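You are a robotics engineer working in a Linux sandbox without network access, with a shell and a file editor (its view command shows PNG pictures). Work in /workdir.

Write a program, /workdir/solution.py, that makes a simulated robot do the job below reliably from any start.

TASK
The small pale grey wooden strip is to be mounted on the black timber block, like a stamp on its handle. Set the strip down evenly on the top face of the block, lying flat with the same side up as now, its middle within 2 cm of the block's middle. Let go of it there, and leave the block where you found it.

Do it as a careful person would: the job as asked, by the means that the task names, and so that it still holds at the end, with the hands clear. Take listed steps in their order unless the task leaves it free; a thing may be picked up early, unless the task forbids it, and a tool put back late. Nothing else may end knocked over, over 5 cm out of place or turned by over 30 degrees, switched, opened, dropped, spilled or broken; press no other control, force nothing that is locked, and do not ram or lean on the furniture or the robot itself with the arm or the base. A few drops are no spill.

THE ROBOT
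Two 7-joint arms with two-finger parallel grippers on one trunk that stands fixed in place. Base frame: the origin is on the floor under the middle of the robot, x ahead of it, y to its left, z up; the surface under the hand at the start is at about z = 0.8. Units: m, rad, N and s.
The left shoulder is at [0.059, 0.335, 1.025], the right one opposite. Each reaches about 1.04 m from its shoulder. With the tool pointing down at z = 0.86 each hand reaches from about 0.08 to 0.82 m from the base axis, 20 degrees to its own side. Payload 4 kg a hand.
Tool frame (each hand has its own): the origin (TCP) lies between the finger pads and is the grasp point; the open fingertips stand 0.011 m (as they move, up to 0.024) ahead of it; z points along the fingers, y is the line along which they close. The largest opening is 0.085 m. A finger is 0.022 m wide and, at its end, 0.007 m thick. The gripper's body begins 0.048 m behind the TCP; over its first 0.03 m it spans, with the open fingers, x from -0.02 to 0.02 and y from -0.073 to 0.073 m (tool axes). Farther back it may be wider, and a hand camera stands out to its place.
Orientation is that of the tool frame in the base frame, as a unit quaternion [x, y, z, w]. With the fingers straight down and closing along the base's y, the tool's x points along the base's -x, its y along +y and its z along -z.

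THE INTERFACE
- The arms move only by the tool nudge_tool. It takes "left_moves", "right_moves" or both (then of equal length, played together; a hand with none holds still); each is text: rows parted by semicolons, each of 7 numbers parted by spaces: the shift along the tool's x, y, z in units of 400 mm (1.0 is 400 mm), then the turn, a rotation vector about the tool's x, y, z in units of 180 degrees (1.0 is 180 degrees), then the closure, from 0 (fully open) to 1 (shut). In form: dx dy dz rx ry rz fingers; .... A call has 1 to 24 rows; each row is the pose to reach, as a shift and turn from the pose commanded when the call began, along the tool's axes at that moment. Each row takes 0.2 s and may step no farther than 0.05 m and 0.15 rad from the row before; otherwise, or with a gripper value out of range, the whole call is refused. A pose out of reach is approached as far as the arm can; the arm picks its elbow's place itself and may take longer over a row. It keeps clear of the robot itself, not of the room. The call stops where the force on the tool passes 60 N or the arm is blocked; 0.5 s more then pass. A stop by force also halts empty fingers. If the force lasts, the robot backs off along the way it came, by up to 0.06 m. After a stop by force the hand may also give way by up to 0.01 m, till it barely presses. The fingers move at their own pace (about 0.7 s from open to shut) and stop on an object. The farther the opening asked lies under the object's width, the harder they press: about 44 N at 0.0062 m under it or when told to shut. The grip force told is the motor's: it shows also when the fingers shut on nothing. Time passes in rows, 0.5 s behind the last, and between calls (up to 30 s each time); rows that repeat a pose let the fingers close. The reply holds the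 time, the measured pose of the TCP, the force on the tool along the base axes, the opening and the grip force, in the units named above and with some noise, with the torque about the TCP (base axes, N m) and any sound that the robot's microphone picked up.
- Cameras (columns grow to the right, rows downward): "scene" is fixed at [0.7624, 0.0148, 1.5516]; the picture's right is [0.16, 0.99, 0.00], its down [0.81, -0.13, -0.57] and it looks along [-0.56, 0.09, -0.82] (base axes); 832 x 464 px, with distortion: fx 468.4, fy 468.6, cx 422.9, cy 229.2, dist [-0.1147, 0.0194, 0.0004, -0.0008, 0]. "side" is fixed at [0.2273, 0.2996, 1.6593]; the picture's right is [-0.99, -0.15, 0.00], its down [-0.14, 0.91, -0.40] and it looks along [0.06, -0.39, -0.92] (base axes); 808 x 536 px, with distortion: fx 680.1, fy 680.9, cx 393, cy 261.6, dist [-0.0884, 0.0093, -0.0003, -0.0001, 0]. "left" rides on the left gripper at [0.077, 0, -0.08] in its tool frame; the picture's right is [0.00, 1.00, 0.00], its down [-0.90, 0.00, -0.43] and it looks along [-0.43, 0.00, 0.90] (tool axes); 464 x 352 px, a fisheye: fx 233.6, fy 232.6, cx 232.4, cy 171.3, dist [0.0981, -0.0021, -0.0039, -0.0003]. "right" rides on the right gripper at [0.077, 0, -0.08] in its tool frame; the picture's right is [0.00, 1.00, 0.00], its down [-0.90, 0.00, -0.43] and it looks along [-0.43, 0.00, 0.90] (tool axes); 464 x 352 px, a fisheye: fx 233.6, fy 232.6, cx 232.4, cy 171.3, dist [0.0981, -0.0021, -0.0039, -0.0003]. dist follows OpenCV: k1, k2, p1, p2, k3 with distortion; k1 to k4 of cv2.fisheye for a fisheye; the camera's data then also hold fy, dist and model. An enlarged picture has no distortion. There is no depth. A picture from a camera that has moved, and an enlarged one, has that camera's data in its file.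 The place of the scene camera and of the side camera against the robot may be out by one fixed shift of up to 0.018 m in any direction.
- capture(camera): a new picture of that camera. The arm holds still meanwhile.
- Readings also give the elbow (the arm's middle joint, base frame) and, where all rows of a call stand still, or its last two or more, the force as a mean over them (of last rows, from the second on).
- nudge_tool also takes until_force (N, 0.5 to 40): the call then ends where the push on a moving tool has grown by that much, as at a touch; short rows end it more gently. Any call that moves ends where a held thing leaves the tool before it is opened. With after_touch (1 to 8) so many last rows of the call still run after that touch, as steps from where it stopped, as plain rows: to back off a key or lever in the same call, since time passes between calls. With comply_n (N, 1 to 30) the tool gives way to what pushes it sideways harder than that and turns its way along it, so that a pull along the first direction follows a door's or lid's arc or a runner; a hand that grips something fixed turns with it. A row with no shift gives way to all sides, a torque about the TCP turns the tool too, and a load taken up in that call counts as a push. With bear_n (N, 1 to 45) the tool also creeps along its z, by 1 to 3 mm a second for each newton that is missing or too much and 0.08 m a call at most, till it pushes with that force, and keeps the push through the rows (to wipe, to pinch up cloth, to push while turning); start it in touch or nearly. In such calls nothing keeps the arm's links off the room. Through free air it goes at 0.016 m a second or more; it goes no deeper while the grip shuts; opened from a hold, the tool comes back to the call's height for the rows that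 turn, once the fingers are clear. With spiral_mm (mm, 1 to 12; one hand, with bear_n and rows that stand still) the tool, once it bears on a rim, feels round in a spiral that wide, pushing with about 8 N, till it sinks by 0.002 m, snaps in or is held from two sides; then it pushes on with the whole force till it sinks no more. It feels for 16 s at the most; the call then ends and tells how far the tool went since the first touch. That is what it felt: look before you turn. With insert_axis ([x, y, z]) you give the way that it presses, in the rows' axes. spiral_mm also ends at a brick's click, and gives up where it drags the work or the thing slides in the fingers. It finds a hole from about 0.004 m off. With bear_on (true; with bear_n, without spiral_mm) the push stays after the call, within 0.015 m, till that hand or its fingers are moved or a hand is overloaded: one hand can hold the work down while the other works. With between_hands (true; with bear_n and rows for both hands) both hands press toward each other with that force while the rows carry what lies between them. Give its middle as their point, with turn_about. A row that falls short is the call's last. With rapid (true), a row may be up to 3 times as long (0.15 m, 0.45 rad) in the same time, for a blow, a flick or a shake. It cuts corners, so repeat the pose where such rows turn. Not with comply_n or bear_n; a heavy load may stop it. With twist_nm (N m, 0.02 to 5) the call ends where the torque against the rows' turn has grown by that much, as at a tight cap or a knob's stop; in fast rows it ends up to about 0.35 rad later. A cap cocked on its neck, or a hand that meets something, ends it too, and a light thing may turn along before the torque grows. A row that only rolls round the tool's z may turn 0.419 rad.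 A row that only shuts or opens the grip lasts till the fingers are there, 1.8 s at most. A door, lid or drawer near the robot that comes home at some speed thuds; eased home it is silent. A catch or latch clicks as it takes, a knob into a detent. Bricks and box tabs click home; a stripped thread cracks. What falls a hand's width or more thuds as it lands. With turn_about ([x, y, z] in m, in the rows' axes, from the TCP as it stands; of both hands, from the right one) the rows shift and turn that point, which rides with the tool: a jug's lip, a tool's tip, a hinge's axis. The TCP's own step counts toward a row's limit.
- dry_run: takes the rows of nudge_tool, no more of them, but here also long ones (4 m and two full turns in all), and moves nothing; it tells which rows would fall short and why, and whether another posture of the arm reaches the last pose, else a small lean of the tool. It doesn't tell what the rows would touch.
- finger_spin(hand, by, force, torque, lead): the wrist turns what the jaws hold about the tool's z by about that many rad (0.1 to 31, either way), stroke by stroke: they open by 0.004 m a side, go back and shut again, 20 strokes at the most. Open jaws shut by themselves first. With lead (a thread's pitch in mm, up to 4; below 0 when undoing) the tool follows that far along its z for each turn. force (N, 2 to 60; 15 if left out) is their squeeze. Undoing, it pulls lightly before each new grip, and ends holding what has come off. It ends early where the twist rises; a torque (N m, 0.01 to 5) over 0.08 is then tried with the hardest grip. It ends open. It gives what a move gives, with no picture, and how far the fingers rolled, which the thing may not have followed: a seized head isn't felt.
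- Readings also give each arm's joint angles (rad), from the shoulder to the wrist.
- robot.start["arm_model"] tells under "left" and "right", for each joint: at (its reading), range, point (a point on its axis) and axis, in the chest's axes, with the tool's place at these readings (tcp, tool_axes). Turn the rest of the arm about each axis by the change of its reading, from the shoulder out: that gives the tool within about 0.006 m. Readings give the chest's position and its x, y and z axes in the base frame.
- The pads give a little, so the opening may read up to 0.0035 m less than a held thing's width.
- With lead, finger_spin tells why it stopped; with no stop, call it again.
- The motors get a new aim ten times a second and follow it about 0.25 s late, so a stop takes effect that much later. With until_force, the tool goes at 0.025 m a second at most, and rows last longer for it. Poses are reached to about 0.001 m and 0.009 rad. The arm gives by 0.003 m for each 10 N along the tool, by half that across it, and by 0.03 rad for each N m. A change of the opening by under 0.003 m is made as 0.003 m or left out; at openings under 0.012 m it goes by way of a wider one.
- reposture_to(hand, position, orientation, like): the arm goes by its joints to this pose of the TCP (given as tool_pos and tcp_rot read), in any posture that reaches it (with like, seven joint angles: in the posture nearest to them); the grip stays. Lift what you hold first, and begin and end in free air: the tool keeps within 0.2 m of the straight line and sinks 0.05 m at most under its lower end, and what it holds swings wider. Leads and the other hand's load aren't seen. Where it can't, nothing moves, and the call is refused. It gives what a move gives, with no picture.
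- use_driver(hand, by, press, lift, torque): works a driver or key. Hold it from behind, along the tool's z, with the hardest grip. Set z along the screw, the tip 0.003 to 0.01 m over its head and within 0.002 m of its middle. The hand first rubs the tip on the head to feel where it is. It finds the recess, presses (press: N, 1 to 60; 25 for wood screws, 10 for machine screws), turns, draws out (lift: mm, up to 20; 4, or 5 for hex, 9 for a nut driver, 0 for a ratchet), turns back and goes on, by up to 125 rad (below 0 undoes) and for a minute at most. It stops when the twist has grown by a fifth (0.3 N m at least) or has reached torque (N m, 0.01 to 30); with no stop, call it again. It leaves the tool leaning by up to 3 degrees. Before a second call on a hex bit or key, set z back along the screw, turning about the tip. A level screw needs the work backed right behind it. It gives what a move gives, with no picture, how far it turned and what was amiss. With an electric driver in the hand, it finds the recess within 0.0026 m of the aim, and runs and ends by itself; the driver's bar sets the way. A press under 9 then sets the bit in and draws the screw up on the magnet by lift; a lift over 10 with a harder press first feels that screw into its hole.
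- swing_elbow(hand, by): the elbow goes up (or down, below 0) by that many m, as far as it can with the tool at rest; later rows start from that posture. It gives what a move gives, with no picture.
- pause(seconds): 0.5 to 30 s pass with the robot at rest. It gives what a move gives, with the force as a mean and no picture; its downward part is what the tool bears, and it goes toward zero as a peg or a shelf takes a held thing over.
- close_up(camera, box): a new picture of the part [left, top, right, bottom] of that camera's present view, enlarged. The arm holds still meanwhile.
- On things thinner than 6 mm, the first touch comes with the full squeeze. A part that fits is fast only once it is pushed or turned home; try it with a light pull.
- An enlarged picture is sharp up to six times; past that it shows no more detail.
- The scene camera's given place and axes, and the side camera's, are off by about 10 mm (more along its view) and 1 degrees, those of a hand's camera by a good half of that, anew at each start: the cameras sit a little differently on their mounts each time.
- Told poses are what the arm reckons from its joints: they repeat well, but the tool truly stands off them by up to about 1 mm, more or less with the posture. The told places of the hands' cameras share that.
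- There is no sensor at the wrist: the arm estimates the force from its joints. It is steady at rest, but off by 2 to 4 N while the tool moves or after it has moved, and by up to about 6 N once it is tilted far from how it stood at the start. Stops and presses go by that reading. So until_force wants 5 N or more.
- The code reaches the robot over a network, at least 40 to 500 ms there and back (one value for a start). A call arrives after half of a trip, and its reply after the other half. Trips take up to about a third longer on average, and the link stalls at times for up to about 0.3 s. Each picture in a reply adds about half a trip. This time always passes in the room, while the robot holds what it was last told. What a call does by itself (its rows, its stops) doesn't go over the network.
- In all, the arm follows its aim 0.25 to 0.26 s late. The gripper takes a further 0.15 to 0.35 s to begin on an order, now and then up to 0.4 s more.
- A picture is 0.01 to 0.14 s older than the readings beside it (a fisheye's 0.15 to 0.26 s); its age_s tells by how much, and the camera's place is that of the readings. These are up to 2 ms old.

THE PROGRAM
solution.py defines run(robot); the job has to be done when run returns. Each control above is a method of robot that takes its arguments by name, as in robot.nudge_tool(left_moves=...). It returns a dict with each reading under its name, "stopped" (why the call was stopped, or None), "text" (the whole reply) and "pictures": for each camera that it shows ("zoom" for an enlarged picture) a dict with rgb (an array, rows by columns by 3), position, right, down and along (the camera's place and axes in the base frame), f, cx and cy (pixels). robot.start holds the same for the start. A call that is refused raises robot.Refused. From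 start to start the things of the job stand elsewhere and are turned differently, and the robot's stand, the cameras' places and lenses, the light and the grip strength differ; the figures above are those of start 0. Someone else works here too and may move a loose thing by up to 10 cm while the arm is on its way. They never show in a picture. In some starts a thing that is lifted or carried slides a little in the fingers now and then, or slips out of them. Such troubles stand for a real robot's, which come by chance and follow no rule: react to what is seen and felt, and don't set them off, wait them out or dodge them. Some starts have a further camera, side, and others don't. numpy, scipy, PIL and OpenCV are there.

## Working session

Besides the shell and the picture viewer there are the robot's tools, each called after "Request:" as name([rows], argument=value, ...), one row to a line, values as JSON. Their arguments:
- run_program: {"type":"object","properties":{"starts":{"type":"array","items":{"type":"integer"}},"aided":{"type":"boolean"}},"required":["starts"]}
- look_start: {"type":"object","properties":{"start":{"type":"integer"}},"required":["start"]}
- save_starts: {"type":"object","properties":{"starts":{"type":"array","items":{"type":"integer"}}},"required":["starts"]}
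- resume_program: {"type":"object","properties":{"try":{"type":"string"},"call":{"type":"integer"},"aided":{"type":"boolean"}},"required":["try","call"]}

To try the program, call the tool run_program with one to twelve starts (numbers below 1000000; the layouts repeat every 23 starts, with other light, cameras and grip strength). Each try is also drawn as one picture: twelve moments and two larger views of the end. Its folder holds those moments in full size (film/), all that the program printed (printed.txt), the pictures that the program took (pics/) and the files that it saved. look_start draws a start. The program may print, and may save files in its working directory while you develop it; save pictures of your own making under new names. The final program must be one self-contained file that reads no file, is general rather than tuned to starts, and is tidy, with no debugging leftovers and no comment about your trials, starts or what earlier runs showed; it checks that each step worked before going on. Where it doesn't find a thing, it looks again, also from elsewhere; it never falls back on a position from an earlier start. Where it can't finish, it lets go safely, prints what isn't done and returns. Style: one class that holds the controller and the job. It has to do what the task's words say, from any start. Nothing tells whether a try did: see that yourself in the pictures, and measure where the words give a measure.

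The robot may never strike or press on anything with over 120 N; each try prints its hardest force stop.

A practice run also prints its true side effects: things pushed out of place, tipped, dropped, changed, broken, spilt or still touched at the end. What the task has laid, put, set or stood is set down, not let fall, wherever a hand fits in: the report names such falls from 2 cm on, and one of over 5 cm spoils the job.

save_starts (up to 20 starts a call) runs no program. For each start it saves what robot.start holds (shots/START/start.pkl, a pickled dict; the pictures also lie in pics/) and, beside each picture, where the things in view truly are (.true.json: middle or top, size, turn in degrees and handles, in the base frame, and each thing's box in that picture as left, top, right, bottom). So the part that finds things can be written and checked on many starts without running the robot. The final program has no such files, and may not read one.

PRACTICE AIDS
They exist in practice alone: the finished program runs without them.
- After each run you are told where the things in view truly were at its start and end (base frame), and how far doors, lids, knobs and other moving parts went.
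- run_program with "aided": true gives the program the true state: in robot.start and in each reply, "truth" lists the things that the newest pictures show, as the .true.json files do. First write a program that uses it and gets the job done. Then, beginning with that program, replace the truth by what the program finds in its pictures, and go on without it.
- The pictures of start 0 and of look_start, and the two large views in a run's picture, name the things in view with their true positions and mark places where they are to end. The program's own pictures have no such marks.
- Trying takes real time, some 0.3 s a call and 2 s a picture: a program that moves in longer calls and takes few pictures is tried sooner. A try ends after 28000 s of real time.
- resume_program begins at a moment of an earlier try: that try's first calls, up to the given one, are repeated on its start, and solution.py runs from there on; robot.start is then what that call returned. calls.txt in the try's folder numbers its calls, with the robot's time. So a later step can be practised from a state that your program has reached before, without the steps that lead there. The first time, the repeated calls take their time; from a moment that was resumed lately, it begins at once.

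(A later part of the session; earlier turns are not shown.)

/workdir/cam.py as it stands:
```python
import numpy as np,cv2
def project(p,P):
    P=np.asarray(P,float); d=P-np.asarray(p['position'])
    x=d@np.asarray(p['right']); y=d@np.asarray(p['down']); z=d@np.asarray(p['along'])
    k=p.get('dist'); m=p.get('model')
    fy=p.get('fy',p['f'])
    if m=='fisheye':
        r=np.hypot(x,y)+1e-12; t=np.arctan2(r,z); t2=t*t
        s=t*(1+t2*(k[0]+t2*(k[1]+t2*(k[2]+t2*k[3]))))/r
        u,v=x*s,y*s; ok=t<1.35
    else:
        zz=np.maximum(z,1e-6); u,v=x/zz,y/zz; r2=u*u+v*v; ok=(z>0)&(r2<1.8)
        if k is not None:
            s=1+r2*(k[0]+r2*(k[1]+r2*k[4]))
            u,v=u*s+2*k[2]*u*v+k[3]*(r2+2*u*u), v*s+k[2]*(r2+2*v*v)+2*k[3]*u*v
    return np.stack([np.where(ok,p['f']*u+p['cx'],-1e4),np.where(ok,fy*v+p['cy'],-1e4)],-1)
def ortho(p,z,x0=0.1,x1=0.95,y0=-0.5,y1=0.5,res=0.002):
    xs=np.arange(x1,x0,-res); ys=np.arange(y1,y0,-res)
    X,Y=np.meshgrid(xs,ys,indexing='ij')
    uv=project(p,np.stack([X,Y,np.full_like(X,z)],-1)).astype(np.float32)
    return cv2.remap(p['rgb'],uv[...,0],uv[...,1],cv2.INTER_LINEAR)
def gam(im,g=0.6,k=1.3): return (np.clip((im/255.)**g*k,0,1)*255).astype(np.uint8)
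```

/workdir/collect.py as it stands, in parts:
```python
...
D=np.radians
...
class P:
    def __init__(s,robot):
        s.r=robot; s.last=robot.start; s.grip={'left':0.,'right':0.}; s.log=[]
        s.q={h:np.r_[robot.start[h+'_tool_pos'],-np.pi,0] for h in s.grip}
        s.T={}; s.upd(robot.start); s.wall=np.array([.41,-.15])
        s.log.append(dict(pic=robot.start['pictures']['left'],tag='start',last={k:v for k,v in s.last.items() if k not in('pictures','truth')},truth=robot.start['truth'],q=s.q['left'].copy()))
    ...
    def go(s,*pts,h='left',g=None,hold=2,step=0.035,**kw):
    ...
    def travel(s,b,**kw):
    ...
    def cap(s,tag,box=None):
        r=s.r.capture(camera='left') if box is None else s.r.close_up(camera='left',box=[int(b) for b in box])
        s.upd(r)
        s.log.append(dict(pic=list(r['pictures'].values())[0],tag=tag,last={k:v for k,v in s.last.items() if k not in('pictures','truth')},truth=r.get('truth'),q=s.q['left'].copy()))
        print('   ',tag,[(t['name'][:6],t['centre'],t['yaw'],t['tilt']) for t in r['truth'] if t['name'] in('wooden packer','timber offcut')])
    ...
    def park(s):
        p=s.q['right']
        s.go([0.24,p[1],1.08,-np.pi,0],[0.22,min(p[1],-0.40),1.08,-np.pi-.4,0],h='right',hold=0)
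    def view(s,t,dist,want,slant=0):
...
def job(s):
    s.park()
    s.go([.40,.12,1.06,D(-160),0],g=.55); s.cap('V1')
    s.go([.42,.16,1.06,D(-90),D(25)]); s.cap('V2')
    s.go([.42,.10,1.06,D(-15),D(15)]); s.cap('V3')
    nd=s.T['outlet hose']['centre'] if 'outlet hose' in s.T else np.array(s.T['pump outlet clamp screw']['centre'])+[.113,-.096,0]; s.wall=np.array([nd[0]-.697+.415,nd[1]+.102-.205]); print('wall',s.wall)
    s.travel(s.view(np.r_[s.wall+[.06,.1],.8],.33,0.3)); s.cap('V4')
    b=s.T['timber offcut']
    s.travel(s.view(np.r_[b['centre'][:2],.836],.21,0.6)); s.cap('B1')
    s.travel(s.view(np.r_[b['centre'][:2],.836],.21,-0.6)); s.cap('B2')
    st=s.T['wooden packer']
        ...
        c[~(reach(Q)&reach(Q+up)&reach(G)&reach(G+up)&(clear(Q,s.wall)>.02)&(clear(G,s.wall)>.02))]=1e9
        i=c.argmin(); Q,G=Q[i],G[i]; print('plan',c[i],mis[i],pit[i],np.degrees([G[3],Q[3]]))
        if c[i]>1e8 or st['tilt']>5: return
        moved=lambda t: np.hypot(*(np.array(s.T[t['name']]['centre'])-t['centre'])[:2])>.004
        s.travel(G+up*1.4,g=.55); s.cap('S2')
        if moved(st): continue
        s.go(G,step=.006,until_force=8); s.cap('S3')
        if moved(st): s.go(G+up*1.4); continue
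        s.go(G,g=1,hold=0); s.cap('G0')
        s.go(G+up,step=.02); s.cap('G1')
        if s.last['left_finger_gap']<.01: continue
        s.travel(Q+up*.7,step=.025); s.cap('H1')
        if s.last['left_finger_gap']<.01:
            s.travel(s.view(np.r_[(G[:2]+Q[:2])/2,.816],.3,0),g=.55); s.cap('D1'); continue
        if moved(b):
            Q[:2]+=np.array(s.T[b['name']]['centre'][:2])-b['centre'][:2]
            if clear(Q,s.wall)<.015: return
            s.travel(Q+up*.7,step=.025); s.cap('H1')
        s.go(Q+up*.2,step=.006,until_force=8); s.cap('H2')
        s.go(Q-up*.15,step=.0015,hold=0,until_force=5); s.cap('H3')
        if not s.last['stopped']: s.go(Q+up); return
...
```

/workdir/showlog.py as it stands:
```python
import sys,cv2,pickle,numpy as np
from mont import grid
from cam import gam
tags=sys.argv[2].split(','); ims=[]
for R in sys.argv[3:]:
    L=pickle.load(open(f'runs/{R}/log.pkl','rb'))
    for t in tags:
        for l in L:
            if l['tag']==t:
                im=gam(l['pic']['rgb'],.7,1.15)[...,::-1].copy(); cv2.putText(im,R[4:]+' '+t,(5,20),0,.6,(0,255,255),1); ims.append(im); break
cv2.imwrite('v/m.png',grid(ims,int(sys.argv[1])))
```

View /workdir/v/m.png

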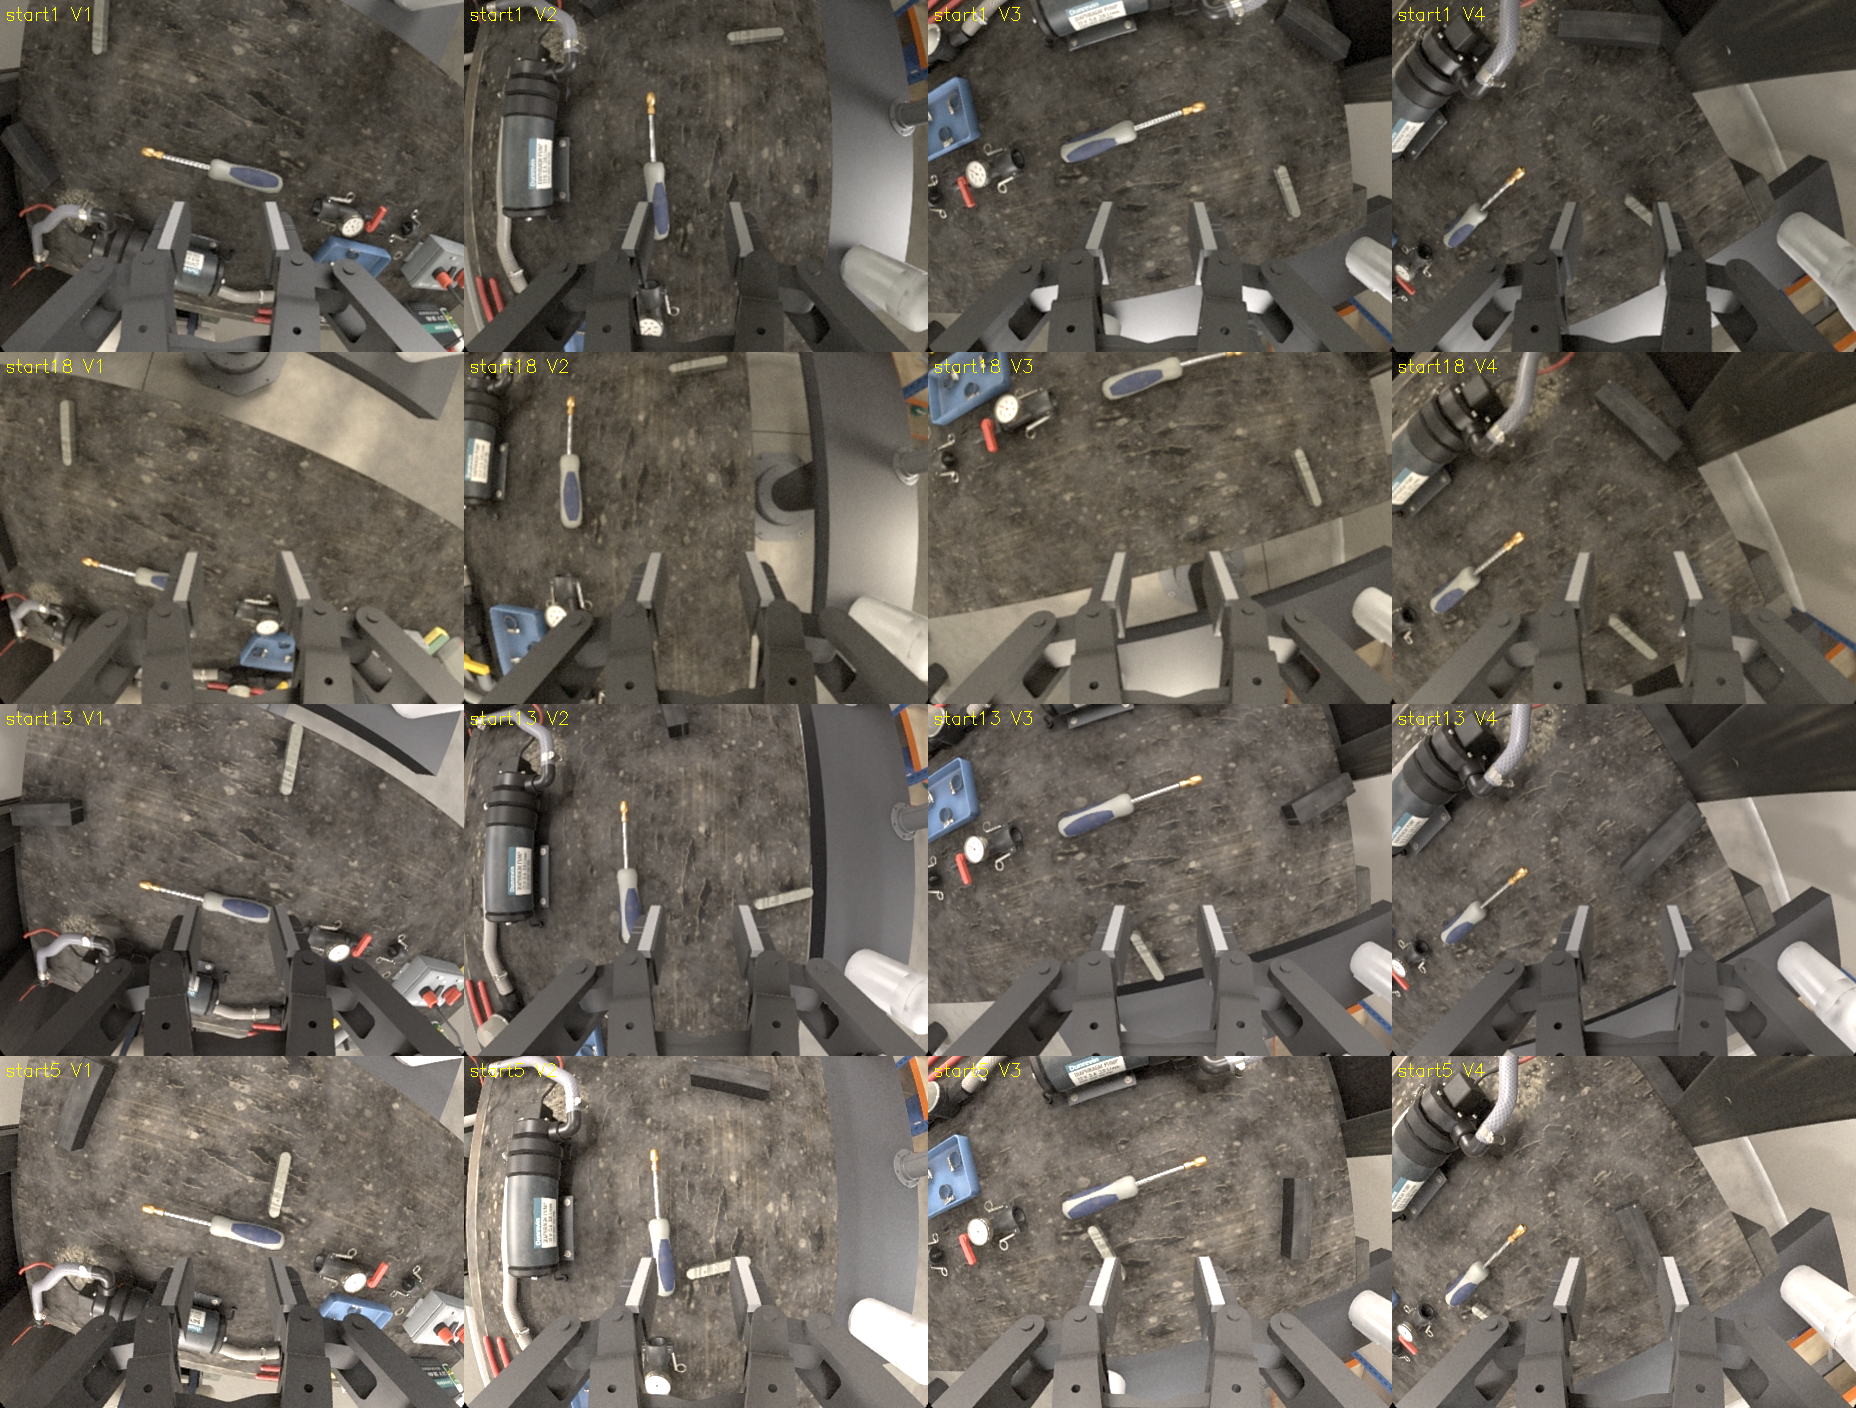

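View /workdir/start0/pics/000_scene.png

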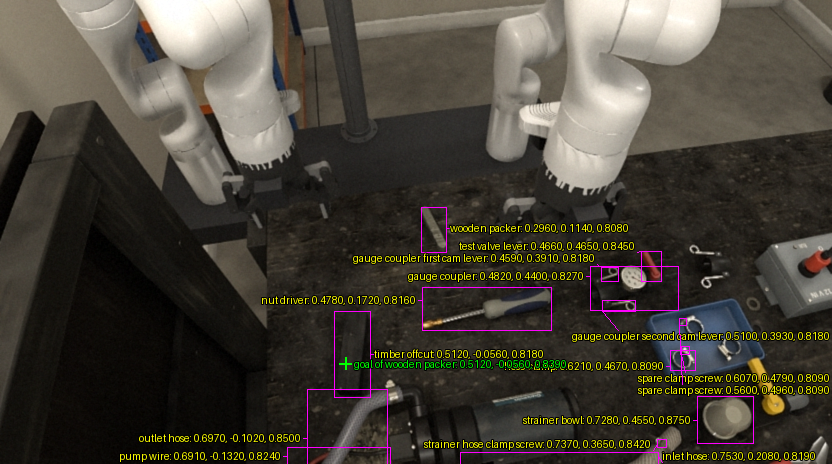

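```bash
cd /workdir && python showlog.py 4 B1,S3,H1,R2 006_start1 006_start18 006_start11 005_start15
```

```text
(no output)
```

View /workdir/v/m.png

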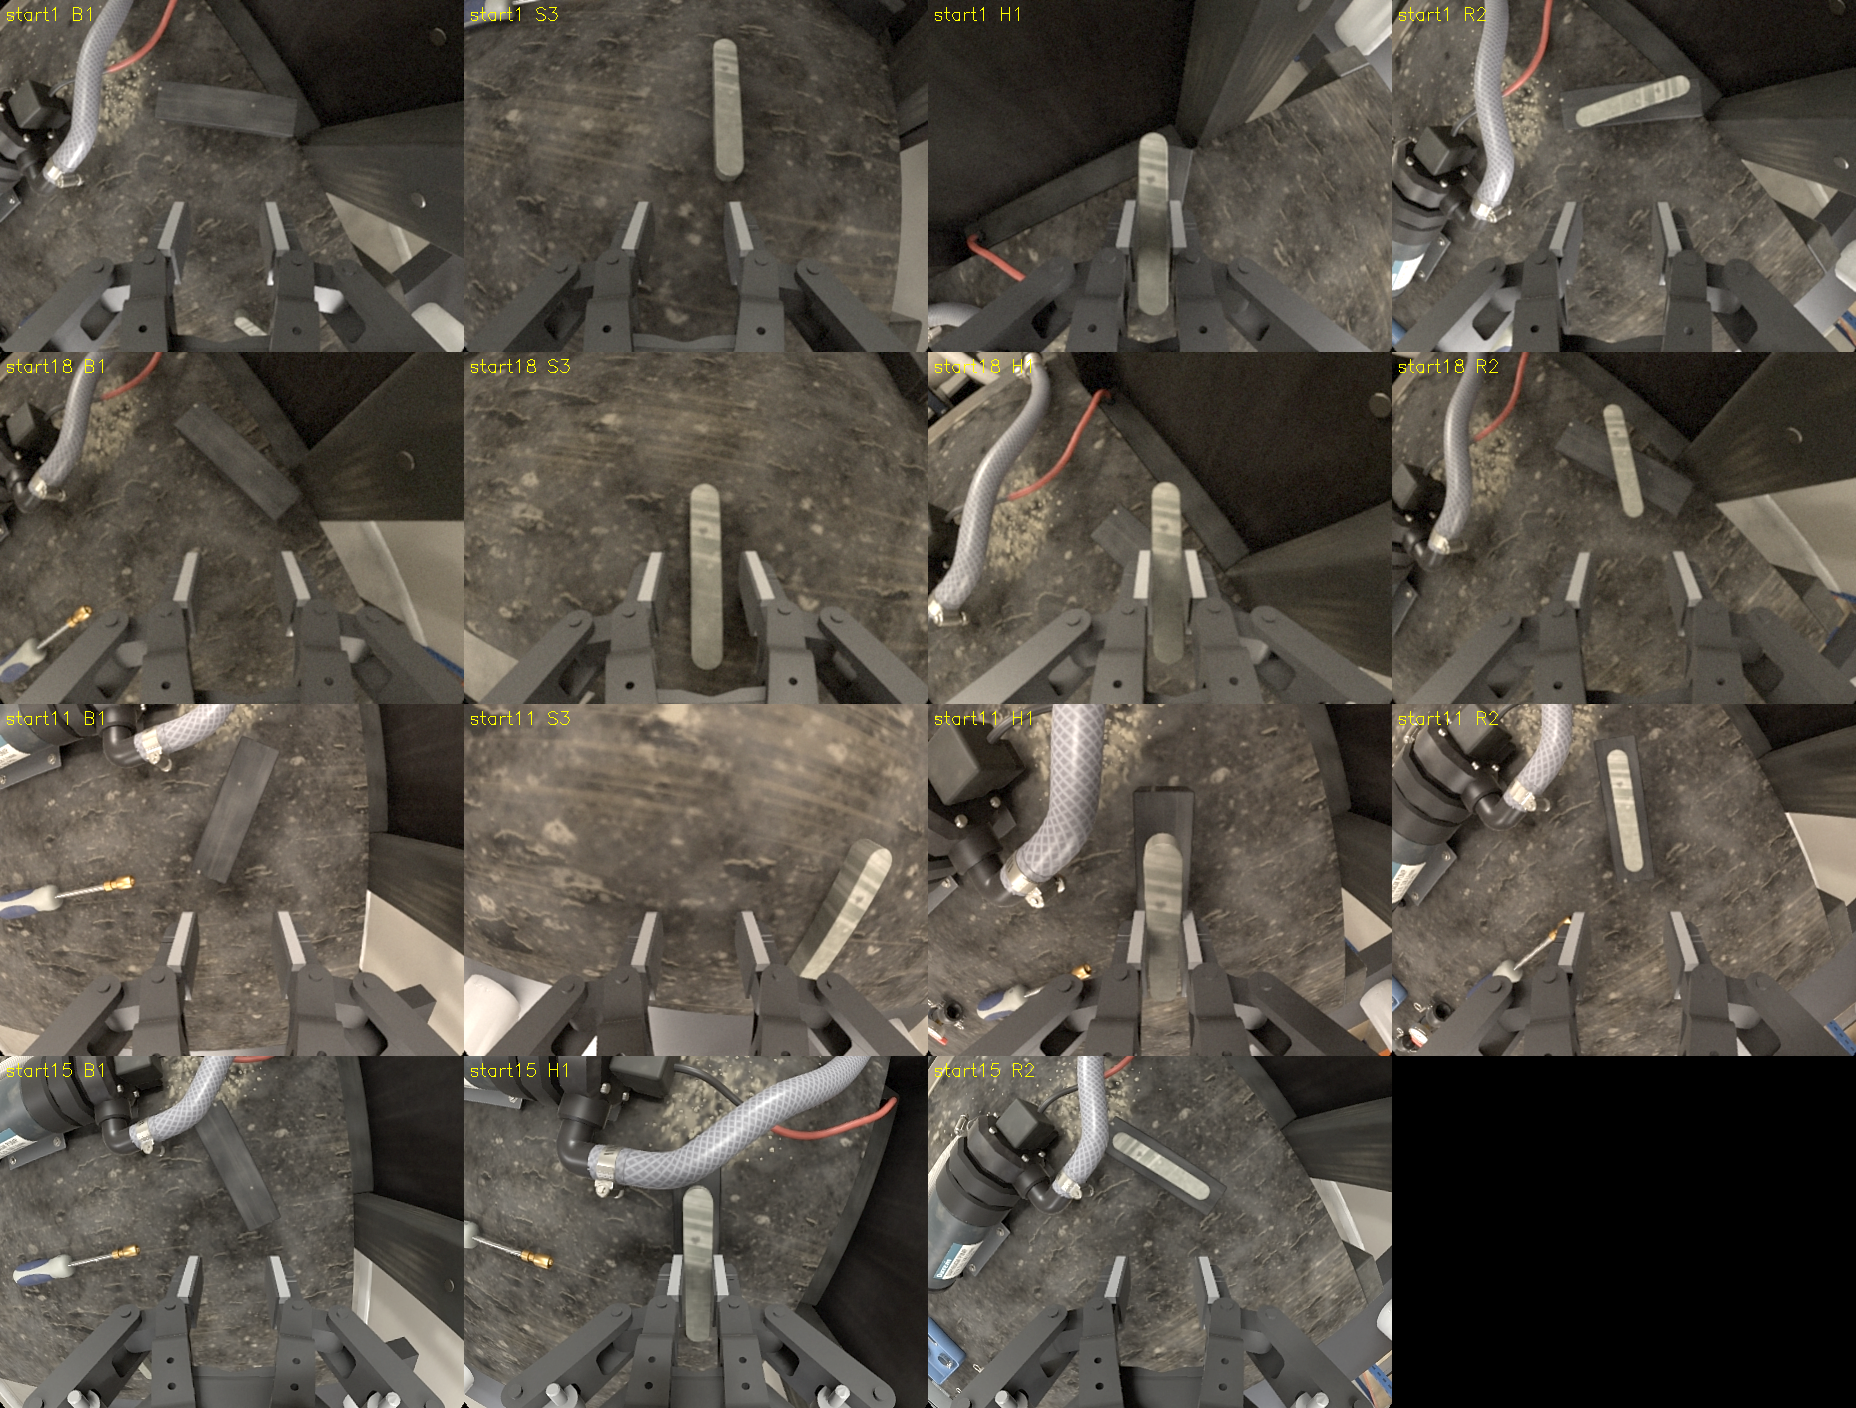

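```bash
cd /workdir && python - <<'E'
s=open('collect.py').read()
s=s.replace("s.q={h:np.r_[robot.start[h+'_tool_pos'],-np.pi,0] for h in s.grip}","s.q={h:np.r_[robot.start[h+'_tool_pos'],-np.pi*np.sign(robot.start[h+'_joint angles'][6]),0] for h in s.grip}")
s=s.replace("s.go([0.24,p[1],1.08,-np.pi,0],[0.22,min(p[1],-0.40),1.08,-np.pi-.4,0],h='right',hold=0)","s.go([0.24,p[1],1.08,p[3],0],[0.22,min(p[1],-0.40),1.08,p[3]-(.9 if p[3]<0 else 0),0],h='right',hold=0)")
old=s[s.index("    s.go([.40,.12,1.06,D(-160),0]"):s.index("    nd=s.T")]
s=s.replace(old,"""    S=[('V1',[.40,.12,1.06,D(-160),0]),('V2',[.50,.06,1.08,D(-90),D(35)]),('V3',[.42,.10,1.06,D(-15),D(15)])]
    for tag,q in S[::1 if s.q['left'][3]<0 else -1]: s.go(q,g=.6); s.cap(tag)
""")
s=s.replace("g=.55","g=.6")
s=s.replace("        s.travel(Q+up*.7,step=.025); s.cap('H1')\n        if s.last['left_finger_gap']<.01:","        s.travel(Q+up*.5,step=.025); s.cap('H1')\n        if s.last['left_finger_gap']<.01:")
s=s.replace("s.go(s.q['left'],g=.6,hold=0); s.cap('R0')","s.go(s.q['left'],g=.6,hold=0)")
s=s.replace("s.go(G,g=1,hold=0); s.cap('G0')","s.go(G,g=1,hold=0)")
open('collect.py','w').write(s)
E
cp collect.py solution.py; sed -n '/^def job/,$p' solution.py | head -12
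```

```text
def job(s):
    s.park()
    S=[('V1',[.40,.12,1.06,D(-160),0]),('V2',[.50,.06,1.08,D(-90),D(35)]),('V3',[.42,.10,1.06,D(-15),D(15)])]
    for tag,q in S[::1 if s.q['left'][3]<0 else -1]: s.go(q,g=.6); s.cap(tag)
    nd=s.T['outlet hose']['centre'] if 'outlet hose' in s.T else np.array(s.T['pump outlet clamp screw']['centre'])+[.113,-.096,0]; s.wall=np.array([nd[0]-.697+.415,nd[1]+.102-.205]); print('wall',s.wall)
    s.travel(s.view(np.r_[s.wall+[.06,.1],.8],.33,0.3)); s.cap('V4')
    b=s.T['timber offcut']
    s.travel(s.view(np.r_[b['centre'][:2],.836],.21,0.6)); s.cap('B1')
    s.travel(s.view(np.r_[b['centre'][:2],.836],.21,-0.6)); s.cap('B2')
    st=s.T['wooden packer']
    s.travel(s.view(np.r_[st['centre'][:2],.816],.22,0)); s.cap('S1')
    for attempt in range(3):
```

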